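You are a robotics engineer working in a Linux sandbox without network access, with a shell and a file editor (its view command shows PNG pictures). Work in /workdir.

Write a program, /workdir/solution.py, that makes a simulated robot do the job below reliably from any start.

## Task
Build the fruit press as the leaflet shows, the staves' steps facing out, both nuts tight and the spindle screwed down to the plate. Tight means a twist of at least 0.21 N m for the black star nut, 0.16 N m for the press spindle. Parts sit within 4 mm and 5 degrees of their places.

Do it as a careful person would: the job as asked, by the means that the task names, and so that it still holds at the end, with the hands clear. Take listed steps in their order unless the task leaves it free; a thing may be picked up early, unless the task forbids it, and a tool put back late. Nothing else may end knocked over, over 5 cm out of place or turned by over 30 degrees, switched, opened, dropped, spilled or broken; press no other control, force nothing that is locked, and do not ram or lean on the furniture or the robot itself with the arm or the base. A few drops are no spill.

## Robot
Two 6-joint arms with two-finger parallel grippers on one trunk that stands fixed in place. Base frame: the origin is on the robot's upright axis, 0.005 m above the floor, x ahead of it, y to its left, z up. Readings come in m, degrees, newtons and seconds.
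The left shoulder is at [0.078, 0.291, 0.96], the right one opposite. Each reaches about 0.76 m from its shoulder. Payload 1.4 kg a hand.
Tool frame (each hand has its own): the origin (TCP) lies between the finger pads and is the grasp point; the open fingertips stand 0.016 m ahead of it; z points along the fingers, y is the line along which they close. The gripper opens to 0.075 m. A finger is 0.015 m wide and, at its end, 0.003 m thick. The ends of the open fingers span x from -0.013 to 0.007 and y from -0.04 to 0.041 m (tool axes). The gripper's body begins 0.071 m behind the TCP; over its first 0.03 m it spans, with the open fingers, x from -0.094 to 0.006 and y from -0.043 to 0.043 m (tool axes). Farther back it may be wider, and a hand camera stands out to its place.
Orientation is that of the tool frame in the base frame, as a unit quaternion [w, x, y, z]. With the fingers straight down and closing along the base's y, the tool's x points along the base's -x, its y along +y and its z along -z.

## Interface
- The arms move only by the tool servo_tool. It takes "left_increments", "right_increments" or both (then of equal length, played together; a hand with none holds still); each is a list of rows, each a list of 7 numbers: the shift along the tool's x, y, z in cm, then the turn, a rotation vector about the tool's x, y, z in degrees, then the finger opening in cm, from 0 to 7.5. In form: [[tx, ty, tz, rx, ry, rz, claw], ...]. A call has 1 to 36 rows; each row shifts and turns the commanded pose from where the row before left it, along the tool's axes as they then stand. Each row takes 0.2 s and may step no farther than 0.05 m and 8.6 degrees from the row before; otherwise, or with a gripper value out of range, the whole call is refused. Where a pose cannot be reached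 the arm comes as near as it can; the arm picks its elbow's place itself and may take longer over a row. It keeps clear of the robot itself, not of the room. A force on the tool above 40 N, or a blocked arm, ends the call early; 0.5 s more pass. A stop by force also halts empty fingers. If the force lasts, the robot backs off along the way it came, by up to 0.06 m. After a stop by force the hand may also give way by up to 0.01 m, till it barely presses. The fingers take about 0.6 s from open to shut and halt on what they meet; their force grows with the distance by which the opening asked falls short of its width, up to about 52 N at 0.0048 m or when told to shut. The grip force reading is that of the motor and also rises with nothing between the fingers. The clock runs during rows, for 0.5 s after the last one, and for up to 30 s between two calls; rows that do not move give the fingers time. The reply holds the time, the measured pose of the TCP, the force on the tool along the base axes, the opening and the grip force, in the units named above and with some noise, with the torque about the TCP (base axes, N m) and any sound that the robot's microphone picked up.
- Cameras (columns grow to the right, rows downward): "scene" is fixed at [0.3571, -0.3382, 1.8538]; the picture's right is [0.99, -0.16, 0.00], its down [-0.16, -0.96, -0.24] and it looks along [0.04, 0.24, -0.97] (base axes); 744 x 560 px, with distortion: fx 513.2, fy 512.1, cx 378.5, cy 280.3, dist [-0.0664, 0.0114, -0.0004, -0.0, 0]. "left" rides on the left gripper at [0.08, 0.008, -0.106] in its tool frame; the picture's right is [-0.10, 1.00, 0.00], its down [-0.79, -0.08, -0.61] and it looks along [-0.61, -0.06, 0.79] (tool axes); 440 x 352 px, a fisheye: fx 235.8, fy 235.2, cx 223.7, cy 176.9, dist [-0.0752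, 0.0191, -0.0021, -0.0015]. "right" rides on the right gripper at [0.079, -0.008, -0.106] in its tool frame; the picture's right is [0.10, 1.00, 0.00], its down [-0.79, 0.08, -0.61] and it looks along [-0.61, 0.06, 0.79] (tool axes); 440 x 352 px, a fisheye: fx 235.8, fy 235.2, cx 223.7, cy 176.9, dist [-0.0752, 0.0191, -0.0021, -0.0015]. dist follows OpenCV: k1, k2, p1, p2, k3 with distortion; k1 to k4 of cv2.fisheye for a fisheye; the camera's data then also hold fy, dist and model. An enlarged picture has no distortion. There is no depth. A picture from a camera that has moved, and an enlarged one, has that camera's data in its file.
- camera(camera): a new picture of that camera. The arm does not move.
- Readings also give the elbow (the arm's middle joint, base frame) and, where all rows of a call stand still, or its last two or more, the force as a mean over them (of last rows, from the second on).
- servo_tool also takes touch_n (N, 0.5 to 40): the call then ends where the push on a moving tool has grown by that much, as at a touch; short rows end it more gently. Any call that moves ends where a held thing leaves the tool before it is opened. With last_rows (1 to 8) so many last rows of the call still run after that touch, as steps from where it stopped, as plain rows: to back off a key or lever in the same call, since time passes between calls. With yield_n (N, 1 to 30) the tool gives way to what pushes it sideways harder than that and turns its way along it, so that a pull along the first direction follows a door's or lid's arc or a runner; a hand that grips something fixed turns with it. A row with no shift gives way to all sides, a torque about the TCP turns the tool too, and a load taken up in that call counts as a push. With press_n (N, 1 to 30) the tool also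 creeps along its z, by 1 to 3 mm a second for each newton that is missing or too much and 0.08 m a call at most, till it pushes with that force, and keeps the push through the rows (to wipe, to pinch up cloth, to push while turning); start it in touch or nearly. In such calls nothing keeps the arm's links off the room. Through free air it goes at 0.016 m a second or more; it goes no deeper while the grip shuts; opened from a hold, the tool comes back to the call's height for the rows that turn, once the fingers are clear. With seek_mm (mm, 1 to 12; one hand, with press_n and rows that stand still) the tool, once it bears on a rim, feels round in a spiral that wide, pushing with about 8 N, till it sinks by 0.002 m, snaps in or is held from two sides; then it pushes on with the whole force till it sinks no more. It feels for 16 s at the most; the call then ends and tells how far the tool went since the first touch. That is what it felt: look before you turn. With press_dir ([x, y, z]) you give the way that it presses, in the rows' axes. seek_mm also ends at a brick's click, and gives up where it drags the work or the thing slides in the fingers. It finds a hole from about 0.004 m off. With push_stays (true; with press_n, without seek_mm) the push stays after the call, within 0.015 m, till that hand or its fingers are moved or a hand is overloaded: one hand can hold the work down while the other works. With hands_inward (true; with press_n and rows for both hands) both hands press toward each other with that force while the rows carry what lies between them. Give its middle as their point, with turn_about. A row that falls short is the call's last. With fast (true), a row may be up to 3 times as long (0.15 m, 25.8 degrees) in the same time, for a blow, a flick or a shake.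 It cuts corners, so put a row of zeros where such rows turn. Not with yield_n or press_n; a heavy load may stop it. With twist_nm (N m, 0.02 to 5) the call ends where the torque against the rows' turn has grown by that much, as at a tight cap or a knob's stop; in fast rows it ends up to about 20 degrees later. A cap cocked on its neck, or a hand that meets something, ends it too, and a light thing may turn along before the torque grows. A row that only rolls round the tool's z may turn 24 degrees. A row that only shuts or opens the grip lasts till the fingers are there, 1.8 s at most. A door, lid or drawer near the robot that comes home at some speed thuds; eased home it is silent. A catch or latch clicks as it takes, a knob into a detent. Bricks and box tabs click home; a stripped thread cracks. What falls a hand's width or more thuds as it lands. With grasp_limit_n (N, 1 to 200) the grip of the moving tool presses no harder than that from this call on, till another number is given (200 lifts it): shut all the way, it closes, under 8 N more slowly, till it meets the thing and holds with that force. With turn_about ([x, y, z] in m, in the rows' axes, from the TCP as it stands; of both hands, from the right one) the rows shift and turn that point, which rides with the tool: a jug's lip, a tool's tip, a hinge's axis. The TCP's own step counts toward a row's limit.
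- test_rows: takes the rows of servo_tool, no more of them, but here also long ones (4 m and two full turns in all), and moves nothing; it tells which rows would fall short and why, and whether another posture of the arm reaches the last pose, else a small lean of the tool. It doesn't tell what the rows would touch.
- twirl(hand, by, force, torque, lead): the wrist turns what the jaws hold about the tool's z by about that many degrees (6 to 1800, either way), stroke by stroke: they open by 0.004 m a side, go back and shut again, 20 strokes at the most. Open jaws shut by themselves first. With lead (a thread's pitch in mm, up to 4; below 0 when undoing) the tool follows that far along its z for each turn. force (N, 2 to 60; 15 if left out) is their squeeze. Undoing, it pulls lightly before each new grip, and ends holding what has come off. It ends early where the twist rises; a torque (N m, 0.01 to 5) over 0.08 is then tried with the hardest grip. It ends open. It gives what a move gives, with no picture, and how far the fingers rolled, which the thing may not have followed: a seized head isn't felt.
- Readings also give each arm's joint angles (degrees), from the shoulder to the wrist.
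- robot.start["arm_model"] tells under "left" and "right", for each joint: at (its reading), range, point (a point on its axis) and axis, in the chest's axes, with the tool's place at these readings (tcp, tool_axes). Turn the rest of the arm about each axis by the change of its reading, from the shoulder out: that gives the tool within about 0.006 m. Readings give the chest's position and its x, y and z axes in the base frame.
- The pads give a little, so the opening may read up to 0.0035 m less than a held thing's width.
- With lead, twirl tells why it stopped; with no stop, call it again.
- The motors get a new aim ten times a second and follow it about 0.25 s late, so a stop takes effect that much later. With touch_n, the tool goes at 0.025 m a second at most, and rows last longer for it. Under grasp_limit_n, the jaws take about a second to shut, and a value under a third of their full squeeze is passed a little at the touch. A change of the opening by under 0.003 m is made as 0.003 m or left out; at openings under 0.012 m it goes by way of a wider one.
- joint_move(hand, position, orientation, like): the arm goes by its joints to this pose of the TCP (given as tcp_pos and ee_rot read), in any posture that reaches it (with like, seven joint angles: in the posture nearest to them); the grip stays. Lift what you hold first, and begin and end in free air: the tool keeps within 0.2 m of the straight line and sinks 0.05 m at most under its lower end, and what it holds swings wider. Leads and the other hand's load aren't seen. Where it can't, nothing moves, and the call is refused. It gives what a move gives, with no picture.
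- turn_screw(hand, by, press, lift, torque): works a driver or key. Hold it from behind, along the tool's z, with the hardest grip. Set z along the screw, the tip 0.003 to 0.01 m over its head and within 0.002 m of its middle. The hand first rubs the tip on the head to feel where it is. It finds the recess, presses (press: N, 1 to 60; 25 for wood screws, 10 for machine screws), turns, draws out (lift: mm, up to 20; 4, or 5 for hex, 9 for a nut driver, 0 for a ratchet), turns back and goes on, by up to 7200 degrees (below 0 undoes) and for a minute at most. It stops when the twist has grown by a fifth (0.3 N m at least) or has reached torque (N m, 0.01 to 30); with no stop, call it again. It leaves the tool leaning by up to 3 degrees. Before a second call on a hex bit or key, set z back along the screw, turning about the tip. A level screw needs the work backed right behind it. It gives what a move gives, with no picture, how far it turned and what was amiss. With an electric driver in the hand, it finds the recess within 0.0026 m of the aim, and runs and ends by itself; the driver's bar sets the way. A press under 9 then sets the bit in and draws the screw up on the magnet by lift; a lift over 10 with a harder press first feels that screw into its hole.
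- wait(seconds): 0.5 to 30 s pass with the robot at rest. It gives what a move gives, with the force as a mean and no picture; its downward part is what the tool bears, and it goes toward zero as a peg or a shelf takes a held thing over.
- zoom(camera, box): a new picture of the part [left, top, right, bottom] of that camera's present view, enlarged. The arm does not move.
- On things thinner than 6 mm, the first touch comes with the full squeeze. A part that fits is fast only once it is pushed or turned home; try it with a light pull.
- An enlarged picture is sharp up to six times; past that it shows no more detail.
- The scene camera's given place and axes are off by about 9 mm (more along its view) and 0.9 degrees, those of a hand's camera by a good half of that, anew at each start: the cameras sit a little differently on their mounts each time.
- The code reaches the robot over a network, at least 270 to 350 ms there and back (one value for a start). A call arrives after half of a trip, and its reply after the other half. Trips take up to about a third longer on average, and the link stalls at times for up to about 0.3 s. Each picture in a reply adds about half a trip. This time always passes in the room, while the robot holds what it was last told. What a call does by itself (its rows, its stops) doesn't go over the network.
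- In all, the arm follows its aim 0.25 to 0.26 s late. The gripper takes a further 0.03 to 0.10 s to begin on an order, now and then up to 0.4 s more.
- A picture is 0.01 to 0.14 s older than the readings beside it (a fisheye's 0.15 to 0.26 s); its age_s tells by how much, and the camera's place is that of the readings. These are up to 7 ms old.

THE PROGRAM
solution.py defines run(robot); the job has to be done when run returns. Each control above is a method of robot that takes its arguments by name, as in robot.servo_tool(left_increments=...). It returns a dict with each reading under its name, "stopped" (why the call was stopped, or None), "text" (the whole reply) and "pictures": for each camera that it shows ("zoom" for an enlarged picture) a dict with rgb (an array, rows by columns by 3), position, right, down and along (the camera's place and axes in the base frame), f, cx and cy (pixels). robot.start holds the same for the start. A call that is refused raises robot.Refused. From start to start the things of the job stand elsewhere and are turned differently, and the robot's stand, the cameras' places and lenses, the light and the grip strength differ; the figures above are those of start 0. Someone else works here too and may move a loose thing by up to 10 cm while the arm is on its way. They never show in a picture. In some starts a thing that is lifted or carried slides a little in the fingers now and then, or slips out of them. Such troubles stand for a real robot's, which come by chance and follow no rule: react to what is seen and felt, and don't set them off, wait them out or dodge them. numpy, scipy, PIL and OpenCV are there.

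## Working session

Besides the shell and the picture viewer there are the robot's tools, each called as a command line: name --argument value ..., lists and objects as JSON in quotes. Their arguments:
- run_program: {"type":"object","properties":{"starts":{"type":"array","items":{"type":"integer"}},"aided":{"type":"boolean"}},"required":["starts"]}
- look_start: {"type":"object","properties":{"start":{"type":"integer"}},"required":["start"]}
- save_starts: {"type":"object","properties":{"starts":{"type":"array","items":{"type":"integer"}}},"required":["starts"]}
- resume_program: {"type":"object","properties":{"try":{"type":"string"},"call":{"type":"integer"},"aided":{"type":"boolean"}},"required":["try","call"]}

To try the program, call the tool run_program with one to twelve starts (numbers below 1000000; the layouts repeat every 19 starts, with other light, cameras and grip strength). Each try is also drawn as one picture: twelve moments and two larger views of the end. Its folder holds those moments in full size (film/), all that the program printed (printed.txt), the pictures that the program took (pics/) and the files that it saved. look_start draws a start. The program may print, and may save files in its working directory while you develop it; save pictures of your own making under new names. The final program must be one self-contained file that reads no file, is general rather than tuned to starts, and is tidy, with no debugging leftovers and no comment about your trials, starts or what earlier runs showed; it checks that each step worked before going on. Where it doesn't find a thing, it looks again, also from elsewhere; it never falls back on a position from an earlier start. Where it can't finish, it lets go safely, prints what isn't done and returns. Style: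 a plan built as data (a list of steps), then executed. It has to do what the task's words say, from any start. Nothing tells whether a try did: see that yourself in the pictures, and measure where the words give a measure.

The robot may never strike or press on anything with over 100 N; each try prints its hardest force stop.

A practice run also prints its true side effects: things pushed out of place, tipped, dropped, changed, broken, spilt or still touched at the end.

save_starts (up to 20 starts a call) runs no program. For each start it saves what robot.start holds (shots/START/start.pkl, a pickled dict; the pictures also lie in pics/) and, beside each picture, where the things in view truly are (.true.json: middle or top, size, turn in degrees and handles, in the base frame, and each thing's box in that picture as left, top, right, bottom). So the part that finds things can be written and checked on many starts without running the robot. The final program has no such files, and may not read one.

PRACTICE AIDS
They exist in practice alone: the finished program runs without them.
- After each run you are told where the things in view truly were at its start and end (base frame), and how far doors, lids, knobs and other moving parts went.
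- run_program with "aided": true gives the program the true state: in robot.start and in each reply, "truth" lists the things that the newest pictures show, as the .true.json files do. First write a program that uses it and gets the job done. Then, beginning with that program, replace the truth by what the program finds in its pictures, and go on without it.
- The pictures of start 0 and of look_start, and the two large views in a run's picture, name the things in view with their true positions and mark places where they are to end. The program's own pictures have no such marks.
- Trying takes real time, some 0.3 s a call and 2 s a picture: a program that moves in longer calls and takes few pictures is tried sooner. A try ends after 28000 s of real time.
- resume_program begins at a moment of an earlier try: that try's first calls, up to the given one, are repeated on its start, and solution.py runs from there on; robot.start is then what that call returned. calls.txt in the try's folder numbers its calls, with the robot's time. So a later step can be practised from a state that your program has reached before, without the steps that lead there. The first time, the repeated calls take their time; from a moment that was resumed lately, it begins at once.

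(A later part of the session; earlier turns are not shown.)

```bash
cd /workdir && ls -la . src dev old old/src && wc -l src/*.py && cat src/a_geom.py
```

```text
.:
total 60
drwxr-xr-x 10 agent agent 4096 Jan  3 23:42 .
drwxr-xr-x 22 root  root  4096 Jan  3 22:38 ..
drwxr-xr-x  3 agent agent 4096 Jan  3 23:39 dev
-rw-r--r--  1 agent agent 1029 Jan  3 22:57 mont.py
-rw-r--r--  1 agent agent  597 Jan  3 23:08 mt.py
drwxr-xr-x  4 agent agent 4096 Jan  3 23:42 old
drwxr-xr-x  2 agent agent 4096 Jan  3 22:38 pics
drwxr-xr-x 12 agent agent 4096 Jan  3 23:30 runs
drwxr-xr-x 78 agent agent 4096 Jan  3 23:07 shots
-rw-r--r--  1 agent agent 1188 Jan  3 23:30 solution.py
drwxr-xr-x  2 agent agent 4096 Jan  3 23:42 src
drwxr-xr-x  3 agent agent 4096 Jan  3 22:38 start0
-rw-r--r--  1 agent agent 1092 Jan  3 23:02 tab.py
-rw-r--r--  1 agent agent  876 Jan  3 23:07 tab2.py
drwxr-xr-x  2 agent agent 4096 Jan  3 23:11 v

dev:
total 2264
drwxr-xr-x  3 agent agent   4096 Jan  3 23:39 .
drwxr-xr-x 10 agent agent   4096 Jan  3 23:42 ..
drwxr-xr-x  2 agent agent   4096 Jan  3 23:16 __pycache__
-rw-r--r--  1 agent agent   1448 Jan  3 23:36 armcal.py
-rw-r--r--  1 agent agent  13354 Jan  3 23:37 c_vision_old.py
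-rw-r--r--  1 agent agent 730618 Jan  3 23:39 cal.pkl
-rw-r--r--  1 agent agent 730618 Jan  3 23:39 cal1.pkl
-rw-r--r--  1 agent agent 730618 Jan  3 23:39 cal2.pkl
-rw-r--r--  1 agent agent   2615 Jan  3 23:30 collect_cal.py
-rw-r--r--  1 agent agent   1991 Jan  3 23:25 fitarm.py
-rw-r--r--  1 agent agent   1762 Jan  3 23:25 fitarm2.py
-rw-r--r--  1 agent agent   2374 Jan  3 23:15 fitbase.py
-rw-r--r--  1 agent agent   3000 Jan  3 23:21 fitbase2.py
-rw-r--r--  1 agent agent   2493 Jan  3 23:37 fitbase3.py
-rw-r--r--  1 agent agent   2242 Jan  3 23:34 fitfinger.py
-rw-r--r--  1 agent agent   3955 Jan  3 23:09 k0.py
-rw-r--r--  1 agent agent   3604 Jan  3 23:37 lib.py
-rw-r--r--  1 agent agent   2669 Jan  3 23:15 man.py
-rw-r--r--  1 agent agent   1094 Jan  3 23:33 plot.py
-rw-r--r--  1 agent agent   3957 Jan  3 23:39 shapes.py
-rw-r--r--  1 agent agent    763 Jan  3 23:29 stat.py
-rw-r--r--  1 agent agent   1259 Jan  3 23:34 t.py
-rw-r--r--  1 agent agent    842 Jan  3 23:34 t2.py
-rw-r--r--  1 agent agent    682 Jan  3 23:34 t3.py
-rw-r--r--  1 agent agent   1825 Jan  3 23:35 t4.py
-rw-r--r--  1 agent agent   1348 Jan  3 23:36 t5.py
-rw-r--r--  1 agent agent   1748 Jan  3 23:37 t6.py
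-rw-r--r--  1 agent agent   2169 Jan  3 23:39 t7.py
-rw-r--r--  1 agent agent   2168 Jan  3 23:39 t8.py

old:
total 16
drwxr-xr-x  4 agent agent 4096 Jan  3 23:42 .
drwxr-xr-x 10 agent agent 4096 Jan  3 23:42 ..
drwxr-xr-x  3 agent agent 4096 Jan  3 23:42 dev
drwxr-xr-x  2 agent agent 4096 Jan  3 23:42 src

old/src:
total 36
drwxr-xr-x 2 agent agent  4096 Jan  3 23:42 .
drwxr-xr-x 4 agent agent  4096 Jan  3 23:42 ..
-rw-r--r-- 1 agent agent  4331 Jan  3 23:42 a_geom.py
-rw-r--r-- 1 agent agent 14089 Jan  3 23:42 c_vision.py
-rw-r--r-- 1 agent agent  3310 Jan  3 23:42 d_kin.py

src:
total 48
drwxr-xr-x  2 agent agent  4096 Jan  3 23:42 .
drwxr-xr-x 10 agent agent  4096 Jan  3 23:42 ..
-rw-r--r--  1 agent agent  6761 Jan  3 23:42 a_geom.py
-rw-r--r--  1 agent agent  8005 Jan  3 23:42 b_models.py
-rw-r--r--  1 agent agent 18420 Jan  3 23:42 c_vision.py
-rw-r--r--  1 agent agent  3736 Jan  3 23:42 d_kin.py
  192 src/a_geom.py
  125 src/b_models.py
  376 src/c_vision.py
   79 src/d_kin.py
  772 total
import itertools
from collections import namedtuple

import cv2
import numpy as np
from scipy import ndimage
from scipy.spatial.transform import Rotation

MM = 1e-3
DEG = np.pi / 180
X, Y, Z = np.eye(3)
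HANDS = ("left", "right")
inv = np.linalg.inv
norm = np.linalg.norm


# ---------------------------------------------------------------- poses and meshes

def rot(vector):
    return cv2.Rodrigues(np.array(vector, float))[0]


def rotvec(matrix):
    return Rotation.from_matrix(matrix).as_rotvec()


def pose(place=(0, 0, 0), turn=None):
    T = np.eye(4)
    T[:3, 3] = place
    if turn is not None:
        T[:3, :3] = turn if np.ndim(turn) == 2 else rot(turn)
    return T


def apply(T, points):
    return np.asarray(points) @ np.swapaxes(T[..., :3, :3], -1, -2) + (
        T[..., None, :3, 3] if np.ndim(points) > 1 else T[..., :3, 3])


def shifted(T, by):
    T = T.copy()
    T[..., :3, 3] += by
    return T


def turn_about(point, vector):
    R = rot(vector)
    return pose(point - R @ point, R)


def twist(T):
    return np.r_[T[:3, 3], rotvec(T[:3, :3])]


def unit(v):
    return v / (norm(v, axis=-1, keepdims=True) + 1e-12)


def wrap(angle, period=2 * np.pi):
    return (angle + period / 2) % period - period / 2


def bearing(v):
    return np.arctan2(v[..., 1], v[..., 0])


def adjoint(T):
    A = np.zeros((6, 6))
    A[:3, :3] = A[3:, 3:] = T[:3, :3]
    x, y, z = T[:3, 3]
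    A[:3, 3:] = np.array([[0, -z, y], [z, 0, -x], [-y, x, 0]]) @ T[:3, :3]
    return A


def axis_turn(axis, angle):
    R = np.zeros(np.shape(angle) + (3, 3))
    i, j = (axis + 1) % 3, (axis + 2) % 3
    R[..., axis, axis] = 1
    R[..., i, i] = R[..., j, j] = np.cos(angle)
    R[..., j, i] = np.sin(angle)
    R[..., i, j] = -R[..., j, i]
    return R


def poses(place, R):
    T = np.zeros(np.broadcast_shapes(np.shape(place)[:-1], R.shape[:-2]) + (4, 4))
    T[..., :3, :3], T[..., :3, 3], T[..., 3, 3] = R, place, 1
    return T


def yawed(angle, place=(0, 0, 0)):
    return poses(place, axis_turn(2, angle))


def tool_axes(heading, lean, roll=0.0):
    """Fingers down, swung up by `lean` toward `heading`, then rolled about themselves."""
    return axis_turn(2, heading) @ axis_turn(1, np.pi - np.asarray(lean)) @ axis_turn(2, roll)


def grid(*values):
    return np.stack(np.meshgrid(*values, indexing="ij"), -1).reshape(-1, len(values))


UNKNOWN, TABLE, WOOD, RED, BLACK, STEEL, WHITE, BRASS, GREY = range(9)


def loft(rings, material, closed=False):
    """A solid through equal-sized rings of points (mm): (vertices, triangles, material)."""
    rings = np.array(rings, float) * MM
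    k, n = rings.shape[:2]
    index = np.arange(k * n).reshape(k, n)
    a, b = (index, np.roll(index, -1, 0)) if closed else (index[:-1], index[1:])
    c, d = np.roll(b, -1, 1), np.roll(a, -1, 1)
    faces = [np.stack([a, b, c], -1).reshape(-1, 3), np.stack([a, c, d], -1).reshape(-1, 3)]
    points = rings.reshape(-1, 3)
    if not closed:
        points = np.vstack([points, rings[0].mean(0), rings[-1].mean(0)])
        faces.append(np.c_[index[0], np.roll(index[0], -1), np.full(n, k * n)])
        faces.append(np.c_[np.roll(index[-1], -1), index[-1], np.full(n, k * n + 1)])
    faces = np.vstack(faces)
    return points, faces if np.linalg.det(points[faces]).sum() > 0 else faces[:, ::-1], material


def column(profile, material, n=32, at=(0, 0), phase=0.0):
    """A turned solid from (radius, height) pairs."""
    a = (np.arange(n) + phase) * 2 * np.pi / n
    return loft([np.c_[at[0] + r * np.cos(a), at[1] + r * np.sin(a), np.full(n, z)] for r, z in profile], material)


def ring(section, material, n=48, arc=None):
    """A closed section of (radius, height) pairs swept round the upright axis."""
    angles = np.linspace(*(arc or (0, 360)), n, endpoint=arc is not None) * DEG
    r, z = np.array(section, float).T
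    return loft([np.c_[r * np.cos(a), r * np.sin(a), z] for a in angles], material, arc is None)


def tube(r0, r1, z0, z1, material, n=48, arc=None):
    return ring([(r0, z0), (r1, z0), (r1, z1), (r0, z1)], material, n, arc)


def box(x0, x1, y0, y1, z0, z1, material):
    return loft([[(x0, y0, z), (x1, y0, z), (x1, y1, z), (x0, y1, z)] for z in (z0, z1)], material)


class Mesh:
    """Triangles with the edges that can show in a picture."""

    def __init__(self, solids):
        starts = np.cumsum([0] + [len(s[0]) for s in solids])
        self.points = np.vstack([s[0] for s in solids])
        self.faces = np.vstack([s[1] + k for s, k in zip(solids, starts)])
        self.material = np.concatenate([np.full(len(s[1]), s[2]) for s in solids])
        a, b, c = self.points[self.faces].transpose(1, 0, 2)
        self.normals = unit(np.cross(b - a, c - a) / MM ** 2)
        pairs = np.sort(np.stack([self.faces, np.roll(self.faces, -1, 1)], -1).reshape(-1, 2), 1)
        order = np.lexsort(pairs.T)
        sides = (order // 3).reshape(-1, 2)
        bend = (self.normals[sides[:, 0]] * self.normals[sides[:, 1]]).sum(1)
        keep = bend < np.cos(1 * DEG)
        self.edges, self.sides, self.crease = pairs[order[::2]][keep], sides[keep], bend[keep] < np.cos(28 * DEG)
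        self.centre = (self.points.min(0) + self.points.max(0)) / 2
        self.radius = norm(self.points - self.centre, axis=1).max()

    def scatter(self, count):
        """Points spread evenly over the faces, with the face that each lies on."""
        rng = np.random.default_rng(0)
        a, b, c = corners = self.points[self.faces].transpose(1, 0, 2)
        area = norm(np.cross(b - a, c - a), axis=1)
        face = rng.choice(len(area), 30 * count, p=area / area.sum())
        points = np.einsum("nk,knj->nj", rng.dirichlet([0.5] * 3, len(face)), corners[:, face])
        chosen, distance = [], norm(points - self.centre, axis=1) + 1
        for _ in range(count):
            chosen.append(distance.argmax())
            distance = np.minimum(distance, norm(points - points[chosen[-1]], axis=1))
        return points[chosen], face[chosen]


def slab(x0, x1, y0, y1, z0, z1, tilt=0):
    """The distance function of a box (mm), which may be tilted about the x axis."""
    low, high, R = np.array([x0, y0, z0]) * MM, np.array([x1, y1, z1]) * MM, rot(tilt * DEG * X)
    return lambda p: beyond(np.abs(p @ R - (low + high) / 2) - (high - low) / 2)


def drum(r0, r1, z0, z1, x=0):
    """The distance function of an upright tube (mm), solid where r0 is 0."""
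    low, high = np.array([r0 or -r1, z0]) * MM, np.array([r1, z1]) * MM
    return lambda p: beyond(np.abs(np.stack([np.hypot(p[..., 0] - x * MM, p[..., 1]), p[..., 2]], -1)
                                   - (low + high) / 2) - (high - low) / 2)


def beyond(excess):
    return norm(np.maximum(excess, 0), axis=-1) + np.minimum(excess.max(-1), 0)
```

```bash
cd /workdir && cat src/b_models.py
```

```text
# ---------------------------------------------------------------- the things (sizes in mm)

# Sections of a finger in the tool's frame: z, x from, x to, inner face, outer face.
FINGER = np.array([(16, -5.2, 5.0, 0, 2.0), (13.5, -9.3, 7.3, 0, 2.2), (2, -18.4, 6.9, 0, 4.3), (-12, -31.1, 6.9, 0.7, 6.7),
                   (-24, -41.7, 7.2, 1.3, 11.3), (-36, -52.8, 7.2, 2.0, 16.3), (-48, -72.3, 6.8, 2.9, 21.9),
                   (-60, -89.5, 5.1, 3.5, 24.6)])
PAD = np.array([(x, 0, z) for z in range(-8, 17) for x in range(-20, 8)
                if np.interp(-z, -FINGER[:, 0], FINGER[:, 1]) <= x <= np.interp(-z, -FINGER[:, 0], FINGER[:, 2])]) * MM
LEANS = np.arange(-24, 85, 6) * DEG
UPRIGHT = pose()


def grips(places, headings, low, depth, width, cost=0.0, rest=UPRIGHT):
    """Grasps from above of a part in one of its resting poses, the fingertips `low` over its foot."""
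    found = []
    for place, heading, lean in itertools.product(places, headings, LEANS):
        R = tool_axes(0, lean)
        pad = PAD @ R.T
        patch = pad[pad[:, 2] < pad[:, 2].min() + depth * MM]
        tool = pose([-patch[:, 0].mean(), 0, low * MM - pad[:, 2].min()], R)
        found.append((inv(rest) @ yawed(heading * DEG, np.r_[place, 0] * MM) @ tool, width * MM, cost))
    return found


class Kind:
    """A sort of thing: how it looks, the room it takes, how it can lie and how it can be held."""

    def __init__(self, name, solids, bulk, turns=1, mass=0.0, grasps=(), rests=(), squeeze=200):
        self.name, self.mesh, self.bulk, self.turns = name, Mesh(solids), bulk, turns
        self.mass, self.rests, self.squeeze = mass, [UPRIGHT, *rests], squeeze
        self.skin = self.mesh.scatter(int(np.clip(self.mesh.radius * 1300, 30, 200)))[0]
        self.grasps, self.widths, self.costs = (np.array([g[k] for g in grasps]) for k in range(3))

    def distance(self, points):
        return np.min([piece(points) for piece in self.bulk], 0)


def base_solids():
    solids = [box(-125, 125, -149.8, 90.2, 0, 12.2, WOOD), column([(28, 12.2), (26.5, 54)], RED, 24),
              column([(81.8, 54), (81.8, 60)], RED, 48), tube(77.6, 81.85, 54, 70.8, RED, arc=(-83.6, 263.6)),
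              ring([(65.3, 60), (70.8, 60), (70.8, 75.9), (66.3, 75.9), (65.3, 74.4)], RED),
              column([(55.8, 60), (55.8, 74.2)], RED, 8, phase=0.5),
              column([(55.8, 74.2), (55.8, 75.2), (54.7, 76.2)], STEEL, 8, phase=0.5),
              box(-11.8, 11.8, -98.3, -77.6, 54, 60, RED), box(-29.5, 29.5, -86.3, -80.3, 12.2, 20, BLACK)]
    for s in (-1, 1):
        solids += [column([(7, 12.2), (7, 178)], STEEL, 20, (102 * s, 0)),
                   column([(3.9, 178), (3.9, 203.5), (2.7, 205)], STEEL, 16, (102 * s, 0)),
                   box(9.1 * s, 11.8 * s, -98.3, -77.6, 54, 70.8, RED),
                   box(29.5 * s, 35.6 * s, -126.3, -80.3, 12.2, 20, BLACK)]
    for k in range(8):
        A, B = axis_turn(2, np.array([k, k + 1]) * np.pi / 4)
        solids.append(loft([[A @ (51.1, w, z), A @ (64, w, z), B @ (64, -w, z), B @ (51.1, -w, z)]
                            for w, z in ((18.4, 60), (18.4, 74.4), (19.4, 75.9))], RED))
    return solids


def stave_section(z, half, inner, outer):
    x = np.linspace(half, -half, 7)
    return np.c_[np.r_[-half, half, x], np.r_[inner, inner, np.sqrt((58.5 + outer) ** 2 - x * x) - 58.5], np.full(9, z)]


def stave_kind():
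    sections = [(0, 18, -6.5, 6.5), (72.8, 18, -6.5, 6.5), (73, 18, -6.5, 2), (91.8, 18, -6.5, 2), (95, 16.5, -5, 0.5)]
    flat = [pose(np.array([0, 47.5 * s, 6.5]) * MM, 90 * DEG * s * X) for s in (1, -1)]
    on_edge = [pose(np.array([-47.5 * s, 0, 18]) * MM, 90 * DEG * s * Y) for s in (1, -1)]
    grasps = grips([(0, -2.25)], (0, 180), 77, 15, 8.5) + grips([(0, -3.4)], (90, -90), 78, 14, 36, 0.2)
    for s, lying, edgewise in zip((1, -1), flat, on_edge):
        grasps += grips([(0, -16 * s)], (90, -90), 2.5, 9, 36, 1.5, lying)
        grasps += grips([(37 * s, -2.25)], (0, 180), 8, 20, 8.5, 1.5, edgewise)
    return Kind("stave", [loft([stave_section(*s) for s in sections], WOOD)],
                [slab(-18, 18, -6.5, 5.5, 0, 73), slab(-18, 18, -6.5, 1.2, 73, 95)], 1, 0.03, grasps, flat + on_edge)


def hoop_kind(name, inner, outer, lug, material):
    grasps = []
    for s in (-1, 1):
        grasps += grips([(s * (outer + 14), 0)], [90 + 90 * s], 3, 13, 2 * lug)
    for angle in (a for a in range(0, 360, 15) if 25 < a % 180 < 155):
        place = (inner + outer) / 2 * axis_turn(2, angle * DEG)[:2, 0]
        grasps += grips([place], (angle + 90, angle - 90), 3, 13, outer - inner, 0.5)
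    lugs = [box(s * (outer - 0.3), s * (outer + 21.4), -lug, lug, 0, 16, material) for s in (-1, 1)]
    bulk = [drum(inner, outer, 0, 16), slab(outer, outer + 21.5, -lug, lug, 0, 16),
            slab(-outer - 21.5, -outer, -lug, lug, 0, 16)]
    return Kind(name, [tube(inner, outer, 0, 16, material, 64), *lugs], bulk, 2, 0.08, grasps)


CENTRE = [(0, 0)]
ROUND, FLATS = range(0, 360, 15), np.arange(22.5, 360, 45)
SPINDLE_LYING = pose(np.array([-45, 0, 4.2]) * MM, 75.2 * DEG * Y) @ yawed(22.5 * DEG)

BASE = Kind("base", base_solids(),
            [slab(-125, 125, -150, 90, 0, 12), drum(0, 82, 54, 71), drum(0, 71, 54, 76), drum(0, 28, 12, 54),
             slab(-12, 12, -99, -77, 54, 71), slab(-36, -29.5, -126, -80, 12, 20), slab(29.5, 36, -126, -80, 12, 20),
             *[drum(0, r, 12, top, x) for x in (-102, 102) for r, top in ((7, 178), (4, 206))]])
CUP = Kind("cup", [tube(25.5, 28, 0, 34, WHITE), column([(25.5, 0), (25.5, 2)], WHITE, 48)], [drum(0, 28, 0, 34)],
           24, 0.03, grips(CENTRE, ROUND, 14, 20, 56), squeeze=15)
STAVE = stave_kind()
BLACK_HOOP = hoop_kind("black hoop", 66.5, 69.5, 4.6, BLACK)
STEEL_HOOP = hoop_kind("steel hoop", 62.3, 64.9, 4.3, STEEL)
PLATE = Kind("plate", [column([(47.5, 0), (49.5, 2), (49.5, 14)], WOOD, 48), column([(13, 14), (13, 96)], WOOD)],
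             [drum(0, 49.5, 0, 14), drum(0, 13, 14, 96)], 24, 0.1, grips(CENTRE, ROUND, 78, 18, 26))
BAR = Kind("crossbar", [box(-117.8, 117.8, -15, 15, 0, 16, RED), tube(7.6, 13, 16, 22, BRASS, 24),
                        *[column([(4.3, 15), (4.3, 16.1)], UNKNOWN, 20, (x, 0)) for x in (-102, 102)]],
           [slab(-118, 118, -15, 15, 0, 15), drum(0, 13, 15, 22)], 2, 0.15,
           grips(CENTRE, (0, 180), 3, 13, 30) + grips(CENTRE, [a for a in ROUND if 40 < a % 180 < 140], 17, 5, 26, 3))
NUT = Kind("nut", [column([(9, 0), (9, 4.5)], BLACK, 24), column([(15, 4.5), (15, 16)], BLACK, 8),
                   column([(4.35, 15), (4.35, 16.1)], GREY, 16)], [drum(0, 15, 0, 16)],
           8, 0.015, grips(CENTRE, FLATS, 5, 11, 27.7))
SPINDLE = Kind("spindle", [column([(3.9, 0), (5.6, 5), (5.6, 60)], STEEL, 20), column([(20.7, 60), (20.7, 72)], BLACK, 8)],
               [drum(0, 6, 0, 60), drum(0, 20.5, 60, 72)], 8, 0.06,
               grips(CENTRE, FLATS, 56, 16, 38.3) + grips([(18.8, 0)], (0, 180), 11, 18, 38.3, 0.3, SPINDLE_LYING),
               [SPINDLE_LYING])
HOLDER = Kind("spindle holder", [box(-29.5, 29.5, -29.5, 29.5, 0, 35, GREY), column([(6.5, 34), (6.5, 35.1)], BLACK, 16)],
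              [slab(-30, 30, -30, 30, 0, 35)], 4)
RACK_SLOTS = grid(np.array([-1.5, -0.5, 0.5, 1.5]) * 51.3, [-23.5, 23.5])
RACK = Kind("rack", [box(-106.5, 106.5, -45, 45, 0, 25, GREY),
                     *[box(x - 18.6, x + 18.6, y - 7.3, y + 7.3, 24, 25.1, BLACK) for x, y in RACK_SLOTS]],
            [slab(-107, 107, -47, 47, 0, 26)], 2)
LEAFLET = Kind("leaflet", [loft([[(x, 0, 2), (x, 150, 260), (x, 153, 258), (x, 3, 0)] for x in (-208, 208)], WHITE)],
               [slab(-220, 220, -10, 15, 0, 310, -30), slab(-220, 220, 70, 190, 0, 130)])
BENCH = Kind("table", [box(-360, 360, -650, 650, -30, 0, TABLE)], [slab(-365, 900, -1500, 1500, -300, 0)], 2)
TRUNK = Kind("trunk", [box(-70, 170, -425, 425, 835, 893, UNKNOWN), column([(30, 893), (30, 1650)], UNKNOWN, 8, (-30, 0))],
             [slab(-70, 175, -430, 430, 825, 900), drum(0, 45, 0, 1700, -30), drum(0, 100, 0, 850)])
```

```bash
cd /workdir && cat src/c_vision.py
```

```text
# ---------------------------------------------------------------- pictures and edge fitting

class Frame:
    """A pose that hangs on a parent frame (None: the robot's base frame); it may carry a mesh."""

    def __init__(self, local, parent=None, mesh=None):
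        self.local, self.parent, self.mesh = local, parent, mesh

    @property
    def T(self):
        return self.local if self.parent is None else self.parent.T @ self.local

    def put(self, T, parent=None):
        self.parent, self.local = parent, T if parent is None else inv(parent.T) @ T

    def chain(self):
        return [self] + (self.parent.chain() if self.parent else [])


class Belief:
    """The joint covariance of the errors of some frames (shifts along and turns about their own axes)."""

    def __init__(self):
        self.slots, self.P = {}, np.zeros((0, 0))

    def loosen(self, frame, mm, degrees, axes=None, keep=1.0):
        """Add doubt about a frame, given in its own axes or in those of the pose `axes`."""
        if frame not in self.slots:
            self.slots[frame] = slice(len(self.P), len(self.P) + 6)
            self.P = np.pad(self.P, (0, 6))
        slot = self.slots[frame]
        self.P[slot] *= keep
        self.P[:, slot] *= keep
        spread = np.r_[np.ones(3) * mm * MM, np.ones(3) * degrees * DEG]
        A = (np.eye(6) if axes is None else adjoint(inv(frame.T) @ axes)) * spread
        self.P[slot, slot] += A @ A.T
        return self

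    def reset(self, frame, mm, degrees, axes=None):
        return self.loosen(frame, mm, degrees, axes, keep=0.0)

    def link(self, frame, other):
        """How the errors move `frame` against `other`, in the axes of `frame`."""
        A, back = np.zeros((6, len(self.P))), inv(frame.T)
        mine, theirs = set(frame.chain()), set(other.chain())
        for part in (mine ^ theirs) & self.slots.keys():
            A[:, self.slots[part]] = adjoint(back @ part.T) * (1 if part in mine else -1)
        return A

    def doubt(self, frame, other, point=(0, 0, 0)):
        """The deviation (m) of a point of `frame` against `other`."""
        A = (adjoint(inv(pose(point))) @ self.link(frame, other))[:3]
        return np.sqrt(np.trace(A @ self.P @ A.T))

    def move(self, step):
        for frame, slot in self.slots.items():
            if step[slot].any():
                frame.local = frame.local @ pose(step[slot][:3], step[slot][3:])

    def save(self):
        return self.P.copy(), [frame.local for frame in self.slots]

    def restore(self, saved):
        self.P = saved[0].copy()
        for frame, local in zip(self.slots, saved[1]):
            frame.local = local


def log_colours(rgb, gain=1, blur=0.7):
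    """Brightness, red over green and green over blue, all as logarithms."""
    r, g, b = np.log(cv2.GaussianBlur(rgb * np.float32(gain), (0, 0), blur) / 150 + 0.08).transpose(2, 0, 1)
    return np.dstack([(r + g + b) / 3, r - g, g - b])


def white_balance(pixels):
    """The channel gains that bring the commonest green among the pixels, the table's, to its usual value."""
    pixels = pixels[::len(pixels) // 1500 + 1].astype(np.float32)
    r, g, b = np.log(pixels + 12).T
    green = (2 * g - r - b > 0.14) & (r < g + 0.02) & (r > g - 0.3) & (b < g + 0.02) & (g > 4.2)
    if green.sum() < 20:
        return None
    tone = np.c_[g / 0.3, (r - g) / 0.03, (g - b) / 0.04][green]
    alike = np.abs(tone[:, None] - tone[::5]).max(2) < 1
    return np.float32([133, 152, 130]) / np.median(pixels[green][alike[:, alike.sum(0).argmax()]], 0)


def sample(image, uv):
    flat = uv.reshape(-1, 2).astype(np.float32)
    count = len(flat)
    flat = np.pad(flat, ((0, 256 - count % 256), (0, 0))).reshape(-1, 256, 2)
    out = cv2.remap(image, flat, None, cv2.INTER_LINEAR, borderMode=cv2.BORDER_REPLICATE)
    return out.reshape((-1,) + image.shape[2:])[:count].reshape(uv.shape[:-1] + image.shape[2:])


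class View:
    """An enlarged (undistorted) picture and the frame of the camera that took it."""

    def __init__(self, picture, camera, gain):
        self.camera, self.rgb = camera, picture["rgb"]
        self.f, self.middle = picture["f"], np.array([picture["cx"], picture["cy"]]) - 0.5
        self.size = np.array(self.rgb.shape[1::-1])
        self.colour = log_colours(self.rgb, gain)

    def pixels(self, local):
        return self.f * local[..., :2] / np.maximum(local[..., 2:], 1e-3) + self.middle

    def project(self, points):
        return self.pixels(apply(inv(self.camera.T), points))

    def inside(self, uv, border=0):
        return np.all((uv >= border) & (uv <= self.size - 1 - border), -1)

    def rays(self, uv):
        return np.concatenate([(uv - self.middle) / self.f, np.ones(uv.shape[:-1] + (1,))], -1)

    def disc(self, body):
        """The direction to a body, the angle that it spans from there, and its depth."""
        centre = apply(inv(self.camera.T) @ body.T, body.mesh.centre)
        share = body.mesh.radius / norm(centre)
        return unit(centre), np.arcsin(share) if share < 1 else np.pi, centre[2]

    def shows(self, body):
        way, span, _ = self.disc(body)
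        rays = unit(self.rays(self.size * np.array([(0.5, 0.5), (0, 0), (0, 1), (1, 0), (1, 1)])))
        return np.arccos(min(way @ rays[0], 1)) < span + np.arccos((rays @ rays[0]).min())

    def overlap(self, a, b):
        (way_a, span_a, _), (way_b, span_b, _) = self.disc(a), self.disc(b)
        return np.arccos(min(way_a @ way_b, 1)) < span_a + span_b

    def on_level(self, uv, height):
        T = self.camera.T
        d = self.rays(uv) @ T[:3, :3].T
        return T[:3, 3] + d * (height - T[2, 3]) / np.minimum(d[..., 2:], -1e-3)


class Rendering:
    """The bodies as a view should see them."""

    def __init__(self, view, bodies):
        self.view, self.placed = view, {}
        to_camera = inv(view.camera.T)
        parts = [(np.zeros((0, 3, 3)), np.zeros((0, 3)), np.zeros(0, int), np.zeros(0, int))]
        for number, body in enumerate(bodies):
            mesh, T = body.mesh, to_camera @ body.T
            points, normals = apply(T, mesh.points), mesh.normals @ T[:3, :3].T
            corners = points[mesh.faces]
            front = (corners[:, 0] * normals).sum(1) < 0
            self.placed[body] = number, T, front
            shown = front & (corners[..., 2].max(1) > 0.002)
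            parts.append((corners[shown], normals[shown], mesh.material[shown], np.full(shown.sum(), number)))
        corners, self.normals, self.material, self.owner = (np.concatenate(p) for p in zip(*parts))
        self.offset = (corners[:, 0] * self.normals).sum(1)
        self.rims = np.cross(corners, np.roll(corners, -1, 1))
        uv, behind = view.pixels(corners), 1e6 * (corners[..., 2:].min(1) < 0.002)
        self.low, self.high = uv.min(1) - behind, uv.max(1) + behind
        self.material, self.owner = np.r_[self.material, UNKNOWN], np.r_[self.owner, -1]
        self.normals, self.offset = np.vstack([self.normals, np.zeros(3)]), np.r_[self.offset, 1]

    def cast(self, uv):
        """The nearest triangle (-1 for none) and its depth under each pixel."""
        order = np.argsort(uv[:, 0])
        first = np.searchsorted(uv[order, 0], self.low[:, 0])
        count = np.searchsorted(uv[order, 0], self.high[:, 0]) - first
        t = np.repeat(np.arange(len(first)), count)
        p = order[np.arange(len(t)) + np.repeat(first - np.cumsum(count) + count, count)]
        near = (uv[p, 1] >= self.low[t, 1]) & (uv[p, 1] <= self.high[t, 1])
        t, p = t[near], p[near]
        rays = self.view.rays(uv)
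        hit = (np.einsum("nij,nj->ni", self.rims[t], rays[p]) <= 0).all(1)
        t, p = t[hit], p[hit]
        z = self.offset[t] / np.minimum((rays[p] * self.normals[t]).sum(1), -1e-9)
        far_first = np.argsort(-z)
        face, depth = np.full(len(uv), -1), np.full(len(uv), np.inf)
        face[p[far_first]], depth[p[far_first]] = t[far_first], z[far_first]
        return face, depth

    def edges(self, body, most=350):
        """Visible edge points of a body: place and direction in its frame, and the material on each side."""
        mesh, view = body.mesh, self.view
        number, T, front = self.placed[body]
        facing = front[mesh.sides].sum(1)
        ends = mesh.points[mesh.edges[(facing == 1) | (mesh.crease & (facing == 2))]]
        seen = apply(T, ends.reshape(-1, 3)).reshape(-1, 2, 3)
        length = np.minimum(norm(np.diff(view.pixels(seen), axis=1)[:, 0], axis=1), 600) * (seen[..., 2].min(1) > 0.01)
        total = np.r_[0, np.cumsum(length)]
        along = np.arange(1.5, total[-1], max(3.0, total[-1] / 6000))
        k = np.searchsorted(total, along) - 1
        way = ends[k, 1] - ends[k, 0]
        points = ends[k, 0] + way * ((along - total[k]) / length[k])[:, None]
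        keep = np.flatnonzero(view.inside(view.pixels(apply(T, points)), 4))
        keep = keep[::len(keep) // (3 * most) + 1]
        points, way = points[keep], unit(way[keep])
        local, uv, across = edge_pixels(view, T, points, way)
        face, depth = self.cast(np.vstack([uv, uv - 1.6 * across, uv + 1.6 * across]))
        (_, a, b), (z, za, zb) = face.reshape(3, -1), np.minimum(depth, 9).reshape(3, -1)
        flat = ((self.material[a] == self.material[b]) & ((self.normals[a] * self.normals[b]).sum(1) > 0.93)
                & (np.abs(za - zb) < 0.004))
        fold = ((self.normals[b] - self.normals[a])[:, :2] * across).sum(1)
        on_both = np.all([np.abs((local * self.normals[s]).sum(1) - self.offset[s]) < 0.001 for s in (a, b)], 0)
        hued = np.isin(self.material[[a, b]], (TABLE, WOOD, RED)).all(0) & (self.material[a] != self.material[b])
        groove = on_both & (fold < -0.3) & ~hued
        keep = np.flatnonzero((z > local[:, 2] - 0.0008) & ~flat & ~groove
                              & ((self.owner[a] == number) | (self.owner[b] == number)))
        keep = keep[np.linspace(0, len(keep) - 1, min(most, len(keep))).astype(int)]
        return points[keep], way[keep], self.material[a[keep]], self.material[b[keep]]


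def edge_pixels(view, T, points, way):
    local = apply(T, points)
    uv = view.pixels(local)
    d = unit(view.pixels(local + 1e-4 * way @ T[:3, :3].T) - uv)
    return local, uv, np.c_[-d[:, 1], d[:, 0]]


# Ranges of the three log colours for each material, as seen next to the table's green.
LOOKS = np.array([
    [(-9, 9), (-9, 9), (-9, 9)],
    [(-1.0, 0.4), (-0.16, -0.085), (0.10, 0.20)],
    [(-1.5, 0.4), (0.10, 0.28), (0.17, 0.44)],
    [(-2.1, 0.1), (0.40, 1.50), (-0.07, 0.20)],
    [(-2.8, -0.42), (-0.11, 0.06), (-0.09, 0.09)],
    [(-0.7, 0.7), (-0.16, 0.16), (-0.06, 0.19)],
    [(-0.5, 0.7), (-0.05, 0.02), (-0.04, 0.06)],
    [(-1.2, 0.5), (0.00, 0.25), (0.38, 1.50)],
    [(-2.2, -0.15), (-0.05, 0.04), (-0.18, 0.01)],
], np.float32)
SOFTNESS = np.float32([0.2, 0.035, 0.05])


def likeness(colour, material):
    """How much colours look like a material, from 0 to 1."""
    low, high = LOOKS[material, :, 0], LOOKS[material, :, 1]
    off = (np.maximum(low - colour, 0) + np.maximum(colour - high, 0)) / SOFTNESS
    return np.exp(-0.5 * (off * off).sum(-1))


class Edges:
    """A body's edge points in one view, and the picture's edges that each might be."""

    def __init__(self, rendering, body, reach, most):
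        self.view, self.body = rendering.view, body
        self.points, self.way, a, b = rendering.edges(body, most)
        _, self.uv, self.across = edge_pixels(self.view, self.to_camera(), self.points, self.way)
        steps = np.arange(-reach - 3, reach + 4)
        line = sample(self.view.colour, self.uv[:, None] + steps[:, None] * self.across[:, None])
        plain = a == b
        dark = np.isin(a, (BLACK, GREY, STEEL, WHITE)) | np.isin(b, (BLACK, GREY, STEEL, WHITE))
        gain = np.where((plain | dark)[:, None], np.float32([1, 1.5, 1]), np.float32([0.25, 2, 1]))
        level = np.exp(line[..., :1])
        slope = np.dstack([(level[:, 4:-2] - level[:, 2:-4]) / level.mean(1, keepdims=True), line[:, 4:-2, 1:] - line[:, 2:-4, 1:]])
        strength = norm(slope * gain[:, None], axis=2)
        fits = []
        for side, own, other in ((line[:, :-6], a, b), (line[:, 6:], b, a)):
            unknown = (own == UNKNOWN)[:, None]
            like = likeness(side, np.where(own == UNKNOWN, other, own)[:, None])
            fits.append(np.where(unknown, 1 - 0.7 * like, 0.08 + 0.92 * like))
        left, mid, right = strength[:, :-2], strength[:, 1:-1], strength[:, 2:]
        score = (mid >= left) * (mid > right) * mid ** 2 / (mid ** 2 + np.where(plain, 0.1, 0.16)[:, None] ** 2)
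        score = score * (fits[0] * fits[1])[:, 1:-1]
        place = steps[4:-4] + 0.5 * (right - left) / np.maximum(2 * mid - left - right, 1e-6)
        best = np.argsort(-score, 1)[:, :4]
        self.score, self.place = np.take_along_axis(score, best, 1), np.take_along_axis(place, best, 1)
        self.worth = np.where(plain, 0.35, 1.0)

    def to_camera(self):
        return inv(self.view.camera.T) @ self.body.T

    def match(self, spread):
        """For each point: its place in the camera's frame, the pixels to go and how sure that is."""
        local = apply(self.to_camera(), self.points)
        gap = self.place - ((self.view.pixels(local) - self.uv) * self.across).sum(1)[:, None]
        weight = self.score * np.exp(-0.5 * np.minimum((gap / spread) ** 2, 60))
        total = weight.sum(1)
        return local, (weight * gap).sum(1) / (total + 1e-20), total / (total + 0.12)

    def agreement(self, spread):
        return (self.match(spread)[2] * self.worth).sum(), self.worth.sum()

    def jacobian(self, local):
        """Pixels that each point moves across its edge for a small move of the body."""
        push = np.c_[self.across, -(self.across * local[:, :2]).sum(1) / local[:, 2]] * self.view.f / local[:, 2:]
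        push = push @ self.to_camera()[:3, :3]
        return np.c_[push, np.cross(self.points, push)]


Fit = namedtuple("Fit", "quality count")


def fit(belief, views, bodies, scenery=(), reach=0.006, most=300):
    """Update the belief till the bodies' edges, which may be `reach` off, lie on those of the pictures.

    Gives for each body the share of its visible edges that were found, and how many are visible.
    """
    everything = list(dict.fromkeys([*bodies, *scenery]))
    moved, found = np.zeros(len(belief.P)), []
    for width in [reach / 2.2 ** k for k in range(8) if reach / 2.2 ** k > 0.0012] + [0.0005]:
        found = []
        for view in views:
            shown = [body for body in bodies if view.shows(body)]
            rendering = shown and Rendering(view, [b for b in everything if any(view.overlap(b, s) for s in shown)])
            for body in shown:
                scale = view.f / max(view.disc(body)[2], 0.08)
                pixels = float(np.clip(width * scale, 2, 45))
                edges = Edges(rendering, body, int(1.3 * pixels) + 3, most if width < 0.003 else most // 2)
                if len(edges.points) > 5:
                    found.append((edges, pixels, 0.0003 * scale))
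        if not found:
            break
        A = np.vstack([belief.link(edges.body, edges.view.camera) for edges, _, _ in found])
        PA = belief.P @ A.T
        S, H, g = A @ PA, np.zeros((len(A), len(A))), np.zeros(len(A))
        for shrink in (0.7, 0.6, 0.5, 0.45, 0.4):
            for k, (edges, pixels, rough) in zip(range(0, len(A), 6), found):
                spread = max(pixels * shrink, 0.9)
                local, gap, sure = edges.match(spread)
                J = edges.jacobian(local)
                weight = sure * edges.worth / ((spread ** 2 + rough ** 2) * (2 + len(gap) / 40))
                H[k:k + 6, k:k + 6], g[k:k + 6] = J.T @ (J * weight[:, None]), J.T @ (weight * gap)
            gain = PA @ inv(np.eye(len(A)) + H @ S)
            step = gain @ (g + H @ A @ moved) - moved
            belief.move(step)
            moved += step
    else:
        P = belief.P - gain @ H @ PA.T
        belief.P = (P + P.T) / 2
    DEBUG_FIT(views, found)  # DEV
    sums = {b: np.sum([e.agreement(max(1.5, r)) for e, _, r in found if e.body is b] + [(0, 1e-9)], 0) for b in bodies}
    return {body: Fit(hits / count, count) for body, (hits, count) in sums.items()}


class Eye:
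    """One of the robot's cameras."""

    def __init__(self, robot, name, frame):
        picture = robot.start["pictures"][name]
        self.robot, self.name, self.frame = robot, name, frame
        self.size = np.array(picture["rgb"].shape[1::-1])
        self.focal = np.array([picture["f"], picture.get("fy", picture["f"])])
        self.middle = np.array([picture["cx"], picture["cy"]])
        self.fisheye, self.bend = picture.get("model") == "fisheye", picture.get("dist", (0, 0))[:2]
        w, h = self.size // 6
        gain = white_balance(cv2.blur(picture["rgb"], (4, 4))[h:-h, w:-w].reshape(-1, 3))
        self.gain = np.ones(3) if gain is None else gain

    def pixels(self, local):
        off = norm(local[..., :2], axis=-1, keepdims=True) + 1e-9
        angle = np.minimum(np.arctan2(off, local[..., 2:]), 1.4 if self.fisheye else 1.0)
        r = angle if self.fisheye else np.tan(angle)
        return local[..., :2] / off * r * (1 + self.bend[0] * r ** 2 + self.bend[1] * r ** 4) * self.focal + self.middle

    def zoom(self, low, high):
        box = [int(v) for v in (*low, *high)]
        return View(self.robot.zoom(camera=self.name, box=box)["pictures"]["zoom"], self.frame, self.gain)

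    def whole(self):
        return self.zoom(self.size * (0.1 if self.fisheye else 0, 0), self.size * ((0.9, 0.75) if self.fisheye else 1))

    def at(self, points, margin=0.01):
        """An enlarged view of the points, or None if they are out of sight."""
        local = apply(inv(self.frame.T), points)
        uv = self.pixels(local)
        uv = uv[np.all((uv > 0) & (uv < self.size), 1)]
        if len(uv) < 0.25 * len(local):
            return None
        half = np.ptp(uv, axis=0) / 2 + margin * self.focal / norm(local.mean(0))
        half = np.maximum(half, max(self.size[0] / 12, 0.7 * half.max()))
        centre = (uv.min(0) + uv.max(0)) / 2
        return self.zoom(np.maximum(centre - half, 0), np.minimum(centre + half, self.size))


def camera_pose(picture):
    u, _, v = np.linalg.svd(np.array([picture["right"], picture["down"], picture["along"]]).T)
    return pose(picture["position"], u @ v)
```

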